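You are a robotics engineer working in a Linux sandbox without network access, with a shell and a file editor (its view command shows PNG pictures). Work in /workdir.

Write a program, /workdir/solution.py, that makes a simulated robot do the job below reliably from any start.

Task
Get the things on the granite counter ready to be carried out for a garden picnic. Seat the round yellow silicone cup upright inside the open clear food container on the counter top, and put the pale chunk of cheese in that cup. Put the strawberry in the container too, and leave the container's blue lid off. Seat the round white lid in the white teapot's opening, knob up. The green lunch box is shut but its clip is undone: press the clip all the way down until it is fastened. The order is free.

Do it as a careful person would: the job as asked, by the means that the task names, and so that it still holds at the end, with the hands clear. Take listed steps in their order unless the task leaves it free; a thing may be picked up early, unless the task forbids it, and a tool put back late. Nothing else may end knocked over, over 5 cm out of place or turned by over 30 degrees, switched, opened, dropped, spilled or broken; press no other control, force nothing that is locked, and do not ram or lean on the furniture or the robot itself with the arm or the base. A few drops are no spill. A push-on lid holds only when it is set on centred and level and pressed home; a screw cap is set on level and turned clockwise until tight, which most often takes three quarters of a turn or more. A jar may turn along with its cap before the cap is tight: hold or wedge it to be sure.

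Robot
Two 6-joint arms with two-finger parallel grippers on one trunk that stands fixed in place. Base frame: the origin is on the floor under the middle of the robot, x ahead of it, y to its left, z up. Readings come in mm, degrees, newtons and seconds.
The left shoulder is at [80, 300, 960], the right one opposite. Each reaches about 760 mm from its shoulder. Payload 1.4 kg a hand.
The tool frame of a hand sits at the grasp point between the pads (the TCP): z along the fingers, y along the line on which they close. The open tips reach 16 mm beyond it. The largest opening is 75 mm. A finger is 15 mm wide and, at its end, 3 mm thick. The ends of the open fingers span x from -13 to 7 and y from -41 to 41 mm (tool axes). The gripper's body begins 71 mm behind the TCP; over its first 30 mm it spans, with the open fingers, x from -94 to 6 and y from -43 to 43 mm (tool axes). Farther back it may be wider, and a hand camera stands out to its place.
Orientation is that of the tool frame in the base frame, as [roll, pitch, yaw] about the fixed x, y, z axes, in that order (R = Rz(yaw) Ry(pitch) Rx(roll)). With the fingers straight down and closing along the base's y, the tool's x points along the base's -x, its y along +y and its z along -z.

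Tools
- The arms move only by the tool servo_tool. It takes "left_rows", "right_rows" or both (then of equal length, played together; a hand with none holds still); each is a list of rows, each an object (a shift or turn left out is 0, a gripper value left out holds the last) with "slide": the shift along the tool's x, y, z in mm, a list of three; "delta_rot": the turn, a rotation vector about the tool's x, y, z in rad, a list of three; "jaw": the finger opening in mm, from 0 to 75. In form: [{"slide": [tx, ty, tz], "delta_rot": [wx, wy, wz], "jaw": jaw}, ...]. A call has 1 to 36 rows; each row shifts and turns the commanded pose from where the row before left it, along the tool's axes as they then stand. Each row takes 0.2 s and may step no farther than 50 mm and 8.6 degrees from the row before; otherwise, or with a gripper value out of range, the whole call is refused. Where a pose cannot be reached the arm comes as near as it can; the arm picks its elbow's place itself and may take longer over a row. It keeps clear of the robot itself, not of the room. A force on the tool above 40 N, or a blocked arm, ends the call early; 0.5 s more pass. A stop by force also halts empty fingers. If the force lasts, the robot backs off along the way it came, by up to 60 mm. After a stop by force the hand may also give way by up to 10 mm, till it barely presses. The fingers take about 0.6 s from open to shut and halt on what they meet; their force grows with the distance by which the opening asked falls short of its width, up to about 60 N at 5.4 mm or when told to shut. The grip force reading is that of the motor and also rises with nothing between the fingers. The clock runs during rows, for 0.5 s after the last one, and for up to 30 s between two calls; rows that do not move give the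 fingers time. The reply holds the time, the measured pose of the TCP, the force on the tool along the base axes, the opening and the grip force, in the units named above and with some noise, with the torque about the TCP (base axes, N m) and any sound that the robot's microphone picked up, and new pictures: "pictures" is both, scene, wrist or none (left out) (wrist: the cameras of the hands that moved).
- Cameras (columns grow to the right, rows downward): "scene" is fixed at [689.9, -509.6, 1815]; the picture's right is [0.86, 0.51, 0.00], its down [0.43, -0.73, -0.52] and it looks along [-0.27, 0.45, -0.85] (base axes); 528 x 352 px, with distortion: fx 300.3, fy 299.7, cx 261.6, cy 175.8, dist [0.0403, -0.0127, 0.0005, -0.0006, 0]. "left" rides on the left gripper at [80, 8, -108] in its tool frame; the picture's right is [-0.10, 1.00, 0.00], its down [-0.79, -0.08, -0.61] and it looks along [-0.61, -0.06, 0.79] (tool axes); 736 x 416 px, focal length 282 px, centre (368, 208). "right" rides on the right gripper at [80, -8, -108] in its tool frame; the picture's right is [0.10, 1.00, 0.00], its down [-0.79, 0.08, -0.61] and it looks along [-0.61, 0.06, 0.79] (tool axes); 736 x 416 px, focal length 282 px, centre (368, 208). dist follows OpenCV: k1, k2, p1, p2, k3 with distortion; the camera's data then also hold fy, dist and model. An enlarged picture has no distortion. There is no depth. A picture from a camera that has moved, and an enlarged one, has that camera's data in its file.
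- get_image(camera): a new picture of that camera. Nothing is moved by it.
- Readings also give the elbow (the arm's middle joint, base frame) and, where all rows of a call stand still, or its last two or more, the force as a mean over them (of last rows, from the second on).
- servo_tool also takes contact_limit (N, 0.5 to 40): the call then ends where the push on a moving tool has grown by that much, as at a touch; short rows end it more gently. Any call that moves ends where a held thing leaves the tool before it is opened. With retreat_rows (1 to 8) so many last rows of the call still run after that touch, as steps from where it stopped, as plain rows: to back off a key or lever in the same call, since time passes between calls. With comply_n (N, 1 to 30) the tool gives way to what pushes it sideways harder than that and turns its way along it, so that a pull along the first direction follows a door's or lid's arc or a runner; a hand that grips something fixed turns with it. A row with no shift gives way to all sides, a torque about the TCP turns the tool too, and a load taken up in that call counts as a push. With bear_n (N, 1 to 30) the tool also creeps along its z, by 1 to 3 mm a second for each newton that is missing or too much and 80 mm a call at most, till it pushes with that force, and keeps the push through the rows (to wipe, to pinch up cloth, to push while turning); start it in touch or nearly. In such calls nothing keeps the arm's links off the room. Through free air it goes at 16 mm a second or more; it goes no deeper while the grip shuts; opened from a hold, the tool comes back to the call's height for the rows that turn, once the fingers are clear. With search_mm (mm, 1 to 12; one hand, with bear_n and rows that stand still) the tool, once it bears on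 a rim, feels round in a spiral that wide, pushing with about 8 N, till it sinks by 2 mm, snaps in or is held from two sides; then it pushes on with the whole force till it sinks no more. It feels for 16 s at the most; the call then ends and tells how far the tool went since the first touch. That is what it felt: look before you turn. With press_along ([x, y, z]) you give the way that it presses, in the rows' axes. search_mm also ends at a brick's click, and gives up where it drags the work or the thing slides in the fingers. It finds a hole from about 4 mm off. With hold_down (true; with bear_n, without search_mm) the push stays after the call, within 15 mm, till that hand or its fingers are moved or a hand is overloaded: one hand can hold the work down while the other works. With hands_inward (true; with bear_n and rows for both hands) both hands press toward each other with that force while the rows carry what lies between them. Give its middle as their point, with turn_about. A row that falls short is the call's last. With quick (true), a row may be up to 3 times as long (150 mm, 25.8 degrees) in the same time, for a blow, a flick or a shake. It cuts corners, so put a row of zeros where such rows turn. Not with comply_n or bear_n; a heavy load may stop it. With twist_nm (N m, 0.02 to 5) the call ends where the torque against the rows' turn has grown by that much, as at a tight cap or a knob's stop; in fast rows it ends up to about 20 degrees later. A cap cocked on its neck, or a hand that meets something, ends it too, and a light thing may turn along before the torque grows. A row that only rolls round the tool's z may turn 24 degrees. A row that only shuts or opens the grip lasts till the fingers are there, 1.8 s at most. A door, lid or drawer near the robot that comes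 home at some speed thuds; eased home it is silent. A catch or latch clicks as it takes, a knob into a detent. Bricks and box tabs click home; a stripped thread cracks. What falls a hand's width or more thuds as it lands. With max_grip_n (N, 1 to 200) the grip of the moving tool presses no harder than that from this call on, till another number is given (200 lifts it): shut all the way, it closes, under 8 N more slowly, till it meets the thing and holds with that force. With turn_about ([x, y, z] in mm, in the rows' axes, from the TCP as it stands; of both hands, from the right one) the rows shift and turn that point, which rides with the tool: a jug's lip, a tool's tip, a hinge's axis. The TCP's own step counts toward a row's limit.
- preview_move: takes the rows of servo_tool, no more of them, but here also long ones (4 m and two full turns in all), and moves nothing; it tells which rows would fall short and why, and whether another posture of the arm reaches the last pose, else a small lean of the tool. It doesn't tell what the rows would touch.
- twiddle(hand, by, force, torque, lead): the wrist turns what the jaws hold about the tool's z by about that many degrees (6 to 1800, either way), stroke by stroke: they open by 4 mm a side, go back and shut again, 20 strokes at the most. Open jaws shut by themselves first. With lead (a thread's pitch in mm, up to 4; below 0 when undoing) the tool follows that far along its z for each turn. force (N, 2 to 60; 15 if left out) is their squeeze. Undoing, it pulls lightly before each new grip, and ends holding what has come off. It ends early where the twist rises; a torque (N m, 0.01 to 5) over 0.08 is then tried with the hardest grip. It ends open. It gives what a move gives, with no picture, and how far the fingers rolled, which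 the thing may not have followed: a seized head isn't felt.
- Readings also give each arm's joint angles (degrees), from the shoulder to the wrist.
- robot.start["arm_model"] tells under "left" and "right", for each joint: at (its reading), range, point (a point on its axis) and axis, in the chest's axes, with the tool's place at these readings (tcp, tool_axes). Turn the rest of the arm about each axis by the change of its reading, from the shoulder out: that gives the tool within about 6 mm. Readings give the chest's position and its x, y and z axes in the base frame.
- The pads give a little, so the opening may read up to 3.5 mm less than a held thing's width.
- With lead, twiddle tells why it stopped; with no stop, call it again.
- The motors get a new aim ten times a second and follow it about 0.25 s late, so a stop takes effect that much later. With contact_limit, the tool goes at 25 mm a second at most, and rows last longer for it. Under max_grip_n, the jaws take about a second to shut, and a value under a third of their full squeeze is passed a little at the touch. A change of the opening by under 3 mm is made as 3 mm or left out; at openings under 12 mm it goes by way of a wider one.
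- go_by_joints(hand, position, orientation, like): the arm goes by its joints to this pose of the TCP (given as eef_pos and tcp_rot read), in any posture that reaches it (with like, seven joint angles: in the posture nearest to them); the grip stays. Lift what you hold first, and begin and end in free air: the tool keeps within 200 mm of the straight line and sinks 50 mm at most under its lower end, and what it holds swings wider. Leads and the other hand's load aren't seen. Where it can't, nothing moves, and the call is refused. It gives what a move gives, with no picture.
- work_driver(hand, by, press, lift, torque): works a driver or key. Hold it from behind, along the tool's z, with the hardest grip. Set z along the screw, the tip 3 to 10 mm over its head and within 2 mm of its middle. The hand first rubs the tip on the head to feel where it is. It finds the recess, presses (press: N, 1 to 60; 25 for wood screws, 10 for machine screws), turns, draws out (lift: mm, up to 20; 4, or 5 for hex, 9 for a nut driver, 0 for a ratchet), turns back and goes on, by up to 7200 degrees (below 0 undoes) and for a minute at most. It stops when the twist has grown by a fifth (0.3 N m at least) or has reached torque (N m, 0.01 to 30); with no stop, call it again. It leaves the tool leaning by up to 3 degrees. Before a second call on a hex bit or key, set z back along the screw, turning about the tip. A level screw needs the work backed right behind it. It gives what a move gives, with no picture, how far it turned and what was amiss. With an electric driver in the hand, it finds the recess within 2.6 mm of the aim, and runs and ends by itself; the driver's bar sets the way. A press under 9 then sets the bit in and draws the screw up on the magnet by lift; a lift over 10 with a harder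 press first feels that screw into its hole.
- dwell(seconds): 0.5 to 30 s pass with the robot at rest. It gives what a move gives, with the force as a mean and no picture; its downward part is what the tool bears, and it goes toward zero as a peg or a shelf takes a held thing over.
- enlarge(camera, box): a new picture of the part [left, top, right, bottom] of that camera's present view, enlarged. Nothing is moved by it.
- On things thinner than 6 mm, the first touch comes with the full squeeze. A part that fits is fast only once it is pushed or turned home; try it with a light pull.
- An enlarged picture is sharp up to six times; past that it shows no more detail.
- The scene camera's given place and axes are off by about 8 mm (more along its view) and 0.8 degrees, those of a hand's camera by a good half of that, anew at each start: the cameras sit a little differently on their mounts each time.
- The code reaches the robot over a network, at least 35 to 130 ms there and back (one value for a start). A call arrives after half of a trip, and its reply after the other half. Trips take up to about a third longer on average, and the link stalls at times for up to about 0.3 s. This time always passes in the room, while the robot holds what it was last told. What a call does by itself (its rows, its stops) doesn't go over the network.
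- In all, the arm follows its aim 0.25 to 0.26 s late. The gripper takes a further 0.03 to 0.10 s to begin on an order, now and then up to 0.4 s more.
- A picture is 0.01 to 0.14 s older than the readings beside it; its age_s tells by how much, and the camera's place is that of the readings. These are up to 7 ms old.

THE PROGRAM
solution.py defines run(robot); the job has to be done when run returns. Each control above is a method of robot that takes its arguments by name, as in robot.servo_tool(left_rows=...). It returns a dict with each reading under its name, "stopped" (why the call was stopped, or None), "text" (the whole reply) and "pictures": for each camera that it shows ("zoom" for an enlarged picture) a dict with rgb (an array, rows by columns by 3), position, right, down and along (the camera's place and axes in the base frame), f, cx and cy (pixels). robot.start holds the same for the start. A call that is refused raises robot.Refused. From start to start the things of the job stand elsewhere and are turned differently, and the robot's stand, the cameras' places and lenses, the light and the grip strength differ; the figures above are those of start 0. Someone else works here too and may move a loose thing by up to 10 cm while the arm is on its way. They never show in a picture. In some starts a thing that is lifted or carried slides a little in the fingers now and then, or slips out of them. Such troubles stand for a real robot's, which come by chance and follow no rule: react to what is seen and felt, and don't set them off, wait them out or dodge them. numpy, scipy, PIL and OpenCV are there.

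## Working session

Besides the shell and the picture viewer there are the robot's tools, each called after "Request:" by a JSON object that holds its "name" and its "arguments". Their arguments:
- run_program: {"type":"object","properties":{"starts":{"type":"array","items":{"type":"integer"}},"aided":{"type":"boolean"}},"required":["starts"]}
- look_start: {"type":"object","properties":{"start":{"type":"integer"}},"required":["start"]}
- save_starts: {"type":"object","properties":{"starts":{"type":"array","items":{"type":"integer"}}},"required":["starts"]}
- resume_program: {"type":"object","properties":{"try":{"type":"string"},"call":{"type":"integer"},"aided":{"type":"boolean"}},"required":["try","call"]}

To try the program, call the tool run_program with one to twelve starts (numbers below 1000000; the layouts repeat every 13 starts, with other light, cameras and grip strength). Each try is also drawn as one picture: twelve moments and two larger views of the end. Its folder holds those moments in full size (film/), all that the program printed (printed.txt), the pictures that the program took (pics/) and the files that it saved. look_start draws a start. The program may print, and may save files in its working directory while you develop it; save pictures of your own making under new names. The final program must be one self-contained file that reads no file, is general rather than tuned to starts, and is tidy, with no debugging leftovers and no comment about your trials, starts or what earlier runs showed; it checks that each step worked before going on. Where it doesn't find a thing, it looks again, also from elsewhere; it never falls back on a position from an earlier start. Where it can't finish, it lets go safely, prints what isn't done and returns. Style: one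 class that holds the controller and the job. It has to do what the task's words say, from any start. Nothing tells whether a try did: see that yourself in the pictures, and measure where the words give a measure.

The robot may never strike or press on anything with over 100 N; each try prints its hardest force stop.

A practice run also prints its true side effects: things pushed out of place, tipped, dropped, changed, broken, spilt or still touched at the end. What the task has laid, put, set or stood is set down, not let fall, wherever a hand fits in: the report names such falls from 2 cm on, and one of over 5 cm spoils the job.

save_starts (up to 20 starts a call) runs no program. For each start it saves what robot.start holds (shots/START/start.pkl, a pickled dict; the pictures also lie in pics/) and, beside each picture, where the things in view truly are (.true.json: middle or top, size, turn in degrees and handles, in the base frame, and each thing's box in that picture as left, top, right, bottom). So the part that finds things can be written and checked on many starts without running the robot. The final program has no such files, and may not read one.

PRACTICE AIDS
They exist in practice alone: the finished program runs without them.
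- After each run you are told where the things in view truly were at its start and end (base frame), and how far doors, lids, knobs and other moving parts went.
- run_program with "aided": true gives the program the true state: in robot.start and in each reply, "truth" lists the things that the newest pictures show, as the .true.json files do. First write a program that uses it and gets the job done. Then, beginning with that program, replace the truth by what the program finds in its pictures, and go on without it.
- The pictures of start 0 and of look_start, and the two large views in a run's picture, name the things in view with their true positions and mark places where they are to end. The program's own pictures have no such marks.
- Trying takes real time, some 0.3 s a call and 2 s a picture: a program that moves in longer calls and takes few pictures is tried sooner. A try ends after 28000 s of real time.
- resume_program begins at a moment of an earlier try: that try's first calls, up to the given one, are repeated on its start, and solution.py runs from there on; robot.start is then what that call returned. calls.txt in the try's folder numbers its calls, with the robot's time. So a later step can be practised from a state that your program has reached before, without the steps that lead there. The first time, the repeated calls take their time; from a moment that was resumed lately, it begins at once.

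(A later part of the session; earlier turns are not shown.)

```bash
cd /workdir && sed -n 1,520p dev/core.py
```

```text
"""Gets the picnic things on the granite counter ready, by sight and touch."""
from contextlib import suppress
from types import SimpleNamespace

import cv2
import numpy as np
from scipy import ndimage, optimize
from scipy.spatial.transform import Rotation

TOP = 914.0                                    # height of the counter top, mm
UP = np.array([0.0, 0.0, 1.0])
SIDE = {'left': 1, 'right': -1}
OTHER = {'left': 'right', 'right': 'left'}

# The arm. Joints, in degrees: swing, shoulder, elbow, wrist pitch, lean, roll.
SHOULDER = {'left': np.array([60.0, 300, 960]), 'right': np.array([60.0, -300, 960])}
HUB, UPPER_ARM, FOREARM, WRIST, ELBOW_SET = 20.0, 264.0, 252.3, 73.8, 13.8
TOOL = np.array([44.1, 0, 166.7])
STIFFNESS = np.array([80, 80, 80, 10, 10, 10])  # of the joints, N m a radian
PARK = (20, 5, 70, 86, 0, 0)
SURVEY = ((-5, 12, 62, 86, 0, 0), (-30, 15, 52, 86, 0, 0), (-15, 25, 25, 75, 0, 90),
          (-10, 25, 25, 75, 0, -90), (-25, 32, 42, 80, 0, 0))
# Spread of an arm's errors: joints, base shift, base turn, tool shift, tool turn, sag.
ARM_SPREAD = np.array([1, 1, 1.5, 3, 2, 3, 10, 5, 5, .5, .7, .6, .7, .9, 2.5, .3, .4, 1.3, .7, .7, .7, .4])

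# A finger in the tool frame: its thickness along z, and its back edge.
FINGER_Z = np.array([-62, -46, -40, -30, -20, -10, 0, 8, 16.0])
FINGER_THICK = np.array([23.5, 22.6, 20.1, 15.8, 11.5, 7.3, 5.5, 4, 2.5])
BACK_X = np.array([-94, -70, -40, -30, -20, -10, -4.0])
BACK_Z = np.array([-71, -55, -23, -10.9, 1.6, 10.4, 14.9])

# Maps of the counter top: cell to base frame, and size.
FINE, FINE_SIZE = np.array([[1.5, 0, 270], [0, 1.5, -650], [0, 0, 1]]), (480, 868)
COARSE, COARSE_SIZE = np.array([[4.0, 0, 270], [0, 4, -650], [0, 0, 1]]), (180, 326)
CELLS = np.dstack(np.meshgrid(*map(np.arange, COARSE_SIZE))) * COARSE[0, 0] + COARSE[:2, 2]


def turn(axis, degrees):
    """Rotation matrices about one coordinate axis."""
    a = np.radians(np.asarray(degrees, float))
    R = np.zeros(a.shape + (3, 3))
    i, j = (axis + 1) % 3, (axis + 2) % 3
    R[..., axis, axis] = 1
    R[..., i, i] = R[..., j, j] = np.cos(a)
    R[..., j, i] = np.sin(a)
    R[..., i, j] = -np.sin(a)
    return R


def spin(degrees):
    """Rotation matrices from rotation vectors."""
    return Rotation.from_rotvec(np.array(degrees, float), degrees=True).as_matrix()


def unspin(R):
    return Rotation.from_matrix(R).as_rotvec(degrees=True)


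def flip(R):
    return np.swapaxes(R, -1, -2)


def aimed(heading, tilt, roll=0):
    """The tool with its fingers tilted from straight down toward a heading."""
    return turn(2, heading) @ turn(1, 180 - np.asarray(tilt, float)) @ turn(2, roll)


def tilt_of(R):
    return np.degrees(np.arccos(np.clip(-R[..., 2, 2], -1, 1)))


def norm(v):
    return np.linalg.norm(v, axis=-1)


def links(hand, q):
    """Shoulder, elbow, wrist, hand root, and the tool's place and axes."""
    q = np.asarray(q, float)
    swing = turn(2, q[..., 0])
    shoulder = SHOULDER[hand] + swing[..., 0] * HUB
    elbow = shoulder + (swing @ turn(1, q[..., 1]))[..., 2] * UPPER_ARM
    wrist = elbow + (swing @ turn(1, q[..., 1] + q[..., 2] - ELBOW_SET))[..., 2] * FOREARM
    pitched = swing @ turn(1, q[..., 1:4].sum(-1))
    root = wrist + pitched[..., 2] * WRIST
    R = pitched @ turn(0, q[..., 4]) @ turn(2, q[..., 5])
    return shoulder, elbow, wrist, root, root + R @ TOOL, R


def joints(hand, p, R):
    """The joint angles for a tool pose, and the mm of reach to spare."""
    root = p - R @ TOOL - SHOULDER[hand]
    swing = np.degrees(np.arctan2(root[..., 1], root[..., 0]))
    M = flip(turn(2, swing)) @ R
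    lean = -np.degrees(np.arcsin(np.clip(M[..., 1, 2], -1, 1)))
    roll = np.degrees(np.arctan2(M[..., 1, 0], M[..., 1, 1]))
    pitch = (np.arctan2(M[..., 0, 2], M[..., 2, 2]) + 1) % (2 * np.pi) - 1
    out = norm(root[..., :2]) - HUB - WRIST * np.sin(pitch)
    up = root[..., 2] - WRIST * np.cos(pitch)
    span = np.hypot(out, up)
    bend = np.arccos(np.clip((span ** 2 - UPPER_ARM ** 2 - FOREARM ** 2) / (2 * UPPER_ARM * FOREARM), -1, 1))
    shoulder = np.degrees(np.arctan2(out, up) - np.arctan2(FOREARM * np.sin(bend), UPPER_ARM + FOREARM * np.cos(bend)))
    elbow = np.degrees(bend) + ELBOW_SET
    q = np.stack([swing, shoulder, elbow, np.degrees(pitch) - shoulder - elbow, lean, roll], -1)
    return q, UPPER_ARM + FOREARM - span


def bent_pose(hand, q, errors):
    """Where the tool truly is at these joint readings, given the arm's errors."""
    shoulder, elbow, wrist, root, _, R = links(hand, q)
    swing, weight = turn(2, q[..., 0]), root + R @ [30, 0, 70]
    sag = np.zeros(q.shape)
    for i, (joint, axis, arm) in enumerate(((shoulder, 0, 400), (elbow, 0, 300), (wrist, 0, 120), (root, 1, 40))):
        sag[..., i + 1] = errors[18 + i] * ((weight - joint) * swing[..., axis]).sum(-1) / arm
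    p, R = links(hand, q + errors[:6] + sag)[4:]
    base = spin(errors[9:12])
    p = (p + R @ errors[12:15] - SHOULDER[hand]) @ base.T + SHOULDER[hand] + errors[6:9]
    return p, base @ R @ spin(errors[15:18])


def shape(cue, profile, core=(0, 0), wall=0, top=(), extras=(), radius=0, heights=()):
    """A thing whose outside lies `profile` (offset, height) off a rectangle of half sides `core`.

    It holds its hull's points, a table of distances to it and balls (x, y, z, r) for what sticks out.
    `radius` and `heights` tell where its bulk is, `cue` which colour cue shows its outline.
    """
    profile = np.array(profile, float)
    a = np.linspace(0, np.pi / 2, 7 if core[0] else 13)
    hull = np.unique(np.vstack([np.c_[i * (core[0] + r * np.cos(a)), j * (core[1] + r * np.sin(a)), np.full(len(a), z)]
                                for r, z in profile for i in (1, -1) for j in (1, -1)]).round(3), axis=0)
    inside = np.maximum(profile[::-1] - [wall, 0], [0, wall]) if wall else np.reshape(top, (-1, 2))
    section = np.vstack([[-200, -200], [profile[0, 0], -200], profile, inside])
    section = np.vstack([section, [-200, section[-1, 1]]])
    solid = cv2.fillPoly(np.zeros((640, 640), np.uint8), [((section + 100) * 2).round().astype(np.int32)], 1)
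    distance = (ndimage.distance_transform_edt(1 - solid) - ndimage.distance_transform_edt(solid)) / 2
    extras = np.reshape(extras, (-1, 4))
    return SimpleNamespace(cue=cue, hull=hull, core=np.array(core), distance=distance, extras=extras,
                           rough=hull[::len(hull) // 40 + 1], extent=np.r_[norm(hull), norm(extras[:, :3]) + extras[:, 3]].max(),
                           radius=radius, heights=heights, yaws=range(0, 180, 10) if core[0] else (0,))


def distance_to(thing, local):
    """The distance of points, given in a thing's own frame, from that thing."""
    d = abs(local[..., :2]) - thing.core
    offset = norm(np.maximum(d, 0)) + np.minimum(d.max(-1), 0)
    cell = ((np.stack([local[..., 2], offset]) + 100) * 2 + .5).clip(0, 639).astype(int)
    distance = thing.distance[cell[0], cell[1]]
    for ball in thing.extras:
        distance = np.minimum(distance, norm(local - ball[:3]) - ball[3])
    return distance


def standing(x, y, yaw=0.0, height=0.0):
    """The pose of a thing that stands level: the middle of its foot, its tilts about x and y, and its yaw."""
    return np.array([x, y, TOP + height, 0, 0, yaw])


def axes_of(at):
    return spin(at[..., 3:] * [1, 1, 0]) @ turn(2, at[..., 5])


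def pose_of(p, A):
    """The pose of a thing at this place with these axes."""
    axis = np.cross(UP, A[:, 2])
    tilt = axis / (norm(axis) + 1e-9) * np.degrees(np.arctan2(norm(axis), A[2, 2]))
    rest = spin(-tilt) @ A
    return np.r_[p, tilt[:2], np.degrees(np.arctan2(rest[1, 0], rest[0, 0]))]


def placed(points, at):
    """A thing's points when it is at this pose, or at each of these."""
    return points @ flip(axes_of(at)) + at[..., None, :3]


def mapped(H, points):
    w = points @ H[:, :2].T + H[:, 2]
    return w[..., :2] / w[..., 2:]


def project(view, points):
    d = (points - view.p) @ view.C
    return d[..., :2] / np.maximum(d[..., 2:], 1) * view.K[0, 0] + view.K[:2, 2]


def plane_to_picture(view, height=0.0, nudge=None):
    """Homography from a level plane over the counter to the picture."""
    p, C = (view.p, view.C) if nudge is None else (view.p + nudge[:3], spin(nudge[3:]) @ view.C)
    return view.K @ C.T @ np.array([[1, 0, -p[0]], [0, 1, -p[1]], [0, 0, TOP + height - p[2]]])


def sample(image, pixels):
    u = pixels.astype(np.float32)
    return cv2.remap(image, u[..., 0], u[..., 1], cv2.INTER_LINEAR)


def blur(image, sigma):
    return cv2.GaussianBlur(image.astype(np.float32), (0, 0), sigma)


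def ramp(values, low, high):
    return np.clip((values - low) / (high - low), 0, 1).astype(np.float32)


THINGS = {
    'box': shape('green', [(10, 0), (14.5, 6.3), (14.5, 69.3), (12.7, 73.3)], core=(90.3, 54.4), radius=85, heights=(25, 60),
                 extras=[(x, y, 62, 14) for x in (-14, 0, 14) for y in (76, 92)] + [(x, 72, 48, 10) for x in (40, 60, 80)]),
    'cup': shape('yellow', [(21.4, 0), (33.8, 30.5)], wall=2, radius=26, heights=(12, 22)),
    'berry': shape('red', [(14 * np.sin(a), 11.7 - 11.7 * np.cos(a)) for a in np.linspace(.2, 2.94, 8)],
                   extras=[(0, 0, 18, 11)], radius=11, heights=(12,)),
    'cheese': shape('pale', [(1, 0), (2, 2), (2, 24), (1, 26)], core=(17, 14), radius=17, heights=(13,)),
    'teapot': shape('cool', [(45.4, 0), (52.9, 10), (60.7, 25), (67.9, 40), (71, 55), (70.2, 70), (66.3, 85), (63.3, 95),
                             (58.9, 104), (50, 111), (41.8, 117.8)], radius=55, heights=(25, 55, 85),
                    extras=[(x, 0, z, r) for x, z, r in (
                        (88, 98, 9), (98, 95, 9), (106, 89, 9), (113, 80, 9), (116, 70, 9), (114, 60, 9), (108, 50, 9),
                        (91, 35, 9), (-90, 52, 17), (-99, 62, 14), (-104, 75, 12), (-108, 87, 11), (-116, 101, 9), (-124, 115, 8))]),
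    'lid': shape('cool', [(37, 0), (43.8, 8.5), (42.8, 10.5), (30, 18), (12, 24)], radius=36, heights=(13,),
                 top=[(6, 26), (6, 30), (10, 33), (10, 37), (6, 40)]),
    'container': shape('cool', [(22, 0), (29, 50), (29, 57.5)], core=(34.5, 22.3), wall=3, radius=45, heights=(12, 45)),
}


def pinches(depth, *sites):
    """Tool poses in a thing's frame that close on sites (spot, normal, width), the tips so deep under the spot."""
    z = np.linspace(16, -60, 153)
    outline = np.r_[np.c_[0 * z + 6.5, 0 * z, z], np.c_[np.interp(z, BACK_Z, BACK_X), 0 * z, z], np.linspace([6.5, 0, 16], [-4, 0, 16], 22)]
    found = []
    for spot, normal, width in sites:
        normal = normal / norm(normal)
        down = normal * normal[2] - UP
        down /= norm(down)
        for angle in range(0, 86, 5):
            along, _, deep = turn(1, -angle) @ outline.T
            section = along[abs(deep - deep.max() + depth) < .5]
            middle = [min((section.min() + section.max()) / 2, section.min() + 10), 0, deep.max() - depth]
            for y in (normal, -normal):
                R = np.c_[np.cross(y, down), y, down]
                found.append((spot - R @ middle, R @ turn(1, -angle), -down, width))
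    p, R, out, width = map(np.array, zip(*found))
    return SimpleNamespace(p=p, R=R, out=out, width=width)


def handling(pinch, squeeze, wide, narrow, host=None, rest=0, spots=None, lean=0, over=0, soft=False):
    """How a thing is moved: its pinches, their force and the jaws' play before and after them.

    It belongs in `host`, `rest` mm over its foot. It is carried `over` mm above that foot, and may be let go
    within the bounds `spots` of the host's frame, leaning by up to `lean` degrees.
    """
    return SimpleNamespace(**locals())


HANDLING = {
    'lid': handling(pinches(7, ([0, 0, 35], [0, 1, 0], 20)), 30, 24, 14,
                    'teapot', 109, ((0, 0), (0, 0), (110.5, 110.5)), 0, 135),
    'berry': handling(pinches(7, ([0, 0, 13], [0, 1, 0], 28)), 1.4, 24, 4,
                      'container', 3, ((-40, 40), (-28, 28), (5, 18)), 10, 72, soft=True),
    'cup': handling(pinches(12, ([32.8, 0, 30.5], [.93, 0, -.37], 3)), 8, 22, 10,
                    'container', 3, ((-23, 23), (-11, 11), (5, 18)), 5, 72),
    'cheese': handling(pinches(9, ([0, 0, 17], [0, 1, 0], 32), ([0, 0, 17], [1, 0, 0], 38)), 1.8, 24, 5,
                       'cup', 18, ((-2, 2), (-2, 2), (20, 30)), 10, 69, soft=True),
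    'container': handling(pinches(18, *[([x, 50 * s, 57.5], [0, s, -.1], 3) for x in (-22, 0, 22) for s in (1, -1)],
                                  *[([62 * s, 0, 57.5], [s, 0, -.1], 3) for s in (1, -1)]), 20, 22, 12)}


class Trouble(Exception):
    """Something is not as the plan needs it."""


class Picnic:
    """The controller of both arms and the job."""

    def __init__(self, robot):
        self.robot = robot
        self.reply = robot.start
        self.errors = {hand: np.zeros(len(ARM_SPREAD)) for hand in SIDE}
        self.fixes = {hand: [] for hand in SIDE}
        self.mount = {}
        self.white = {}
        self.texture = np.zeros(FINE_SIZE[::-1], np.float32)
        self.cover = np.zeros(FINE_SIZE[::-1], np.float32)
        self.edge = None
        self.at = {}
        self.doubted = set()
        self.held = None
        self.home = None
        self.clicks = 0
        self.chance = np.random.default_rng(0)

    # ---------------------------------------------------------------- moving

    def reading(self, hand):
        """The tool's pose as the motors tell it."""
        roll, pitch, yaw = self.reply[hand + '_tcp_rot']
        return np.array(self.reply[hand + '_eef_pos'], float), turn(2, yaw) @ turn(1, pitch) @ turn(0, roll)

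    def posture(self, hand):
        return joints(hand, *self.reading(hand))[0]

    def gap(self, hand):
        return self.reply[hand + '_finger_gap']

    def pose(self, hand):
        """The tool's true pose."""
        return bent_pose(hand, self.posture(hand), self.errors[hand])

    def order_for(self, hand, p, R):
        """The pose to ask for so that the tool truly gets to (p, R)."""
        ask_p, ask_R = p, R
        for _ in range(3):
            q = joints(hand, ask_p, ask_R)[0]
            plain_p, plain_R = links(hand, q)[4:]
            true_p, true_R = bent_pose(hand, q, self.errors[hand])
            ask_p, ask_R = p + plain_p - true_p, R @ flip(true_R) @ plain_R
        return ask_p, ask_R

    def play(self, hand, rows, **options):
        """Send rows; tells whether they ran to their end."""
        for i in range(0, len(rows), 36):
            self.reply = self.robot.servo_tool(**{hand + '_rows': rows[i:i + 36]}, **options)
            self.clicks += any(line.startswith('heard') and 'click' in line for line in self.reply['text'].splitlines())
            stop = self.reply['stopped']
            if stop and ('left the tool' not in stop or self.held and not self.feels_held()):
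                raise Trouble(stop)
            if stop or 'out of reach' in self.reply['text']:
                return False
        return True

    @staticmethod
    def rows(places, axes, jaw=None):
        """The steps from each of these poses to the next."""
        rows = [{'slide': (R0.T @ (p - p0)).tolist(), 'delta_rot': np.radians(unspin(R0.T @ R)).tolist()}
                for p0, R0, p, R in zip(places, axes, places[1:], axes[1:])]
        if jaw is not None:
            rows[0]['jaw'] = float(jaw)
        return rows

    def follow(self, hand, places, axes, jaw=None, **options):
        """Take the tool from where it is read through these poses."""
        p, R = self.reading(hand)
        return self.play(hand, self.rows([p, *places], [R, *axes], jaw), **options)

    def line(self, hand, p, R=None, step=20):
        """Move straight to a true pose."""
        for _ in range(3):
            p0, R0 = self.pose(hand)
            w = np.zeros(3) if R is None else unspin(R0.T @ R)
            count = int(max(norm(p - p0) / step, norm(w) / 5)) + 1
            t = np.arange(1, count + 1)[:, None] / count
            if self.follow(hand, *self.order_for(hand, p0 + (p - p0) * t, R0 @ spin(w * t))):
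                break

    def reach(self, hand, p, R, within=1.5, step=20):
        """Move straight to a true pose: stop short, as the soft joints may overrun, then mend what is left."""
        way = p - self.pose(hand)[0]
        if norm(way) > 14:
            self.line(hand, p - way * 8 / norm(way), R, step)
        for i in range(9):
            if norm((self.pose(hand)[0] - p) * [1, 1, .6]) < within * (1 + i / 12):
                return
            self.line(hand, p, None if i else R, step)
        if norm(self.pose(hand)[0] - p) > within + 8:
            raise Trouble('the hand did not get to its place')

    @staticmethod
    def between(hand, q0, q1):
        """Postures from q0 to q1 in steps that one row can make."""
        p, R = links(hand, np.linspace(q0, q1, 21))[4:]
        count = 20 * max(norm(np.diff(p, axis=0)).max() / 32, norm(unspin(flip(R[:-1]) @ R[1:])).max() / 7)
        return np.linspace(q0, q1, int(count) + 2)[1:]

    def swing(self, hand, q, **options):
        """Move by the joints to a posture."""
        return self.follow(hand, *links(hand, self.between(hand, self.posture(hand), q))[4:], **options)

    def jaws(self, hand, opening, **options):
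        return self.play(hand, [{'jaw': float(opening)}, {}], **options)

    @staticmethod
    def mirrored(hand, q):
        s = SIDE[hand]
        return np.array(q, float) * [s, 1, 1, 1, s, s]

    # -------------------------------------------------------------- planning

    def slack(self, hand, p, R):
        """The postures for true poses, and how far (mm or degrees) they are from the arm's limits."""
        q, spare = joints(hand, *self.order_for(hand, p, R))
        limits = np.stack([spare - 6, 88 - abs(q[..., 3]), 85 - abs(q[..., 4]), 116 - abs(q[..., 5]), 160 - q[..., 2], q[..., 1] + 40])
        return q, limits.min(0)

    def hand_balls(self, hand):
        """Points in the tool frame that outline the shut fingers, and balls (x, y, z, r) that fill the rest of the hand."""
        z = np.r_[16:-40:-4, -40:-63:-7]
        thick, back = np.interp(z, FINGER_Z, FINGER_THICK), np.interp(z, BACK_Z, BACK_X)
        fingers = np.vstack([np.c_[x, side * (y + .01), z] for side in (1, -1)
                             for x, y in ((6.5 + 0 * z, 0 * z), (6.5 + 0 * z, thick), (back, 0 * z), (back, thick / 2 + 1.5))])
        origin, C = self.mount[hand]
        camera = (origin + [80, 8 * SIDE[hand], -108]) / 2 - 15 * C[:, 2]
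        body = [(x, y, z, 14) for x in (-6, -30, -55, -80) for y in (-31, 0, 31) for z in (-72, -92)]
        body += [(-44, 0, z, 36) for z in (-125, -150, -175)]
        body += [(*camera + C @ [x, y, z], 3) for x in (-12, 12) for y in (-12, 12) for z in (-12, 0, 12)]
        body += [(*(camera * t + np.array([0, 0, -115]) * (1 - t)), 8) for t in (0, .2, .4, .6)]
        return fingers, np.array(body)

    def room(self, points, skip=()):
        """The distance of points from the counter, the cabinet over it and the things."""
        ahead, over = self.edge - points[..., 0], points[..., 2] - TOP
        room = np.hypot(np.maximum(ahead, 0), np.maximum(over, 0)) + np.minimum(np.maximum(ahead, over), 0)
        room = np.minimum(room + 30 * ('counter' in skip), np.maximum(ahead + 280, 430 - over))
        for name, at in self.at.items():
            if name not in skip:
                offset = points - at[:3]
                near = np.einsum('...i,...i', offset, offset) < (THINGS[name].extent + 60) ** 2
                room[near] = np.minimum(room[near], distance_to(THINGS[name], offset[near] @ axes_of(at)))
        return room

    def clearance(self, hand, p, R, gap, gripped=()):
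        """How far the fingers, and how far the rest of the arm, keep off everything at true poses."""
        fingers, body = self.hand_balls(hand)
        _, elbow, wrist = links(hand, joints(hand, p, R)[0])[:3]
        arm = wrist[..., None, :] + (elbow - wrist)[..., None, :] * np.linspace(0, .8, 6)[:, None]
        spread = np.sign(fingers[:, 1:2]) * (R[..., 1] * np.reshape(gap, (-1, 1)) / 2).reshape(p.shape)[..., None, :]
        near = self.room(fingers @ flip(R) + p[..., None, :] + spread, gripped).min(-1)
        far = (self.room(body[:, :3] @ flip(R) + p[..., None, :]) - body[:, 3]).min(-1)
        return near, np.minimum(far, self.room(arm).min(-1) - 42)

    def risk(self, hand, p, R, gap, out, gripped):
        """How tight it is for the hand to be at these poses and to leave them along `out`."""
        q, slack = self.slack(hand, p, R)
        risk = np.where(slack > 0, 6 * np.exp(-slack.clip(0) / 6) + (q[:, 4] / 60) ** 2 + (q[:, 5] / 120) ** 2, np.inf)
        risk += (tilt_of(R) / 70 - .3) ** 2
        for height in (0, 25):
            within = np.flatnonzero(risk < 100)
            for i in np.array_split(within, len(within) // 1000 + 1):
                if len(i):
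                    fingers, body = self.clearance(hand, p[i] + height * out[i], R[i], gap[i], (gripped, 'counter'))
                    risk[i] += (8 * np.exp(-fingers / 2.5) + 8 * np.exp(-body / 6)) / (1 + height / 10)
        return risk

    def stances(self, hand, name, pinch, poses, play):
        """The tool's poses for each pinch of a thing at each of these poses, and their risks."""
        A = axes_of(poses)
        p, R, out = placed(pinch.p, poses), A[:, None] @ pinch.R, pinch.out @ flip(A)
        gap = np.tile(pinch.width + play, len(A))
        risk = self.risk(hand, p.reshape(-1, 3), R.reshape(-1, 3, 3), gap, out.reshape(-1, 3), name)
        return SimpleNamespace(p=p, R=R, out=out, risk=risk.reshape(len(A), -1))

    def own_risk(self, name, poses):
        """How near a thing comes to the others on its way down to these poses."""
        points = placed(THINGS[name].rough, poses)
        room = np.minimum(*(self.room(points + height * UP, (name, 'counter')).min(1) for height in (8, 18)))
        return 6 * np.exp(-room / 2.5)

    def raised(self, hand, p, R, height, back=0.0, lean=45):
        """A pose so much higher and back along the fingers, tilted (by `lean` at most) or drawn in as the reach needs it."""
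        p = p + height * UP - back * R[:, 2]
        outward = np.r_[(p - SHOULDER[hand])[:2], 0]
        outward /= norm(outward)
        extra, inward = (g.ravel() for g in np.meshgrid(np.arange(0, lean + 1, 1.5), np.arange(0, 181, 10)))
        places, axes = p - inward[:, None] * outward, spin(extra[:, None] * np.cross(outward, UP)) @ R
        slack = self.slack(hand, places, axes)[1]
        best = np.argmin(extra + inward + 100 * np.maximum(5 - slack, 0))
        return places[best], axes[best]

    def hover(self, hand, p, R, height):
        """A pose over the given one from which the camera sees both the work and the granite."""
        axis = np.cross(UP, R[:, 2])
        return self.raised(hand, p, spin(max(tilt_of(R) - 48, 0) * axis / (norm(axis) + 1e-9)) @ R, height, 10, 6)

    def sighted(self, hand):
        """Whether the hand points down enough for its camera to see the counter."""
        return tilt_of(self.pose(hand)[1]) < 62

    def way_to(self, hand, q, gap):
        """The postures along the first of some ways to q that keeps well clear of everything."""
        q0 = self.posture(hand)
        ends = [bent_pose(hand, end, self.errors[hand]) for end in (q0, q)]
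        ways = [[q]]
        for height in (30, 60, 110, 170):
            first, last = (self.slack(hand, *self.raised(hand, *end, height, height / 4))[0] for end in ends)
            ways += [[first, q], [last, q], [first, last, q]]
        ways.append([first, np.r_[first[0], -5, 70, 80, 0, first[5] / 2], np.r_[last[0], -5, 70, 80, 0, last[5] / 2], last, q])
        tried = []
        for way in ways:
            path = np.vstack([self.between(hand, a, b) for a, b in zip([q0] + way, way)])
            p, R = bent_pose(hand, np.vstack([q0, path]), self.errors[hand])
            room = np.minimum(*self.clearance(hand, p, R, gap))
            if self.held and self.held.hand == hand:
                load = THINGS[self.held.name].rough @ self.held.axes.T + self.held.place
                room = np.minimum(room, self.room(load @ flip(R) + p[:, None]).min(1))
            wanted = np.minimum(25, np.minimum(room[0] + norm(p - p[0]) / 5, room[-1] + norm(p - p[-1]) / 5) - 3)
            tried.append(((wanted - room).max(), path))
            if tried[-1][0] <= 0:
                break
        return min(tried, key=lambda way: way[0])[1]

    def travel(self, hand, q, jaw=None):
        """Go to a posture round all that is in the way."""
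        for _ in range(2):
            if self.follow(hand, *links(hand, self.way_to(hand, q, max(self.gap(hand), jaw or 0)))[4:], jaw=jaw):
                return
        raise Trouble('the arm did not get to its place')

    def park(self, hand):
        if abs(self.posture(hand) - self.mirrored(hand, PARK)).max() > 12:
            self.travel(hand, self.mirrored(hand, PARK))

    def go(self, hand, p, R, jaw=None):
        """Travel to a true pose, with the other arm out of the way."""
        self.park(OTHER[hand])
        self.travel(hand, self.slack(hand, p, R)[0], jaw)

    def vantage(self, target, distance, steep, used=()):
        """A hand, a free pose from which its camera sees a spot, and its heading there, unlike those used."""
        heading, dip, away, roll = (g.ravel() for g in np.meshgrid(
            np.arange(-105, 106, 15), steep + np.arange(-20, 11, 5), distance * np.array([.8, 1, 1.25]), np.arange(-105, 106, 15)))
        gaze = aimed(heading, 90 - dip, roll)
        R = gaze @ turn(1, 20)
        cost = ((dip - steep) / 10) ** 2 + (5 * np.log(away / distance)) ** 2 + 10 * (dip < 5)
        for other in used:
            cost += 8 * np.exp(-((heading - other) / 40) ** 2)
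        choices = []
```

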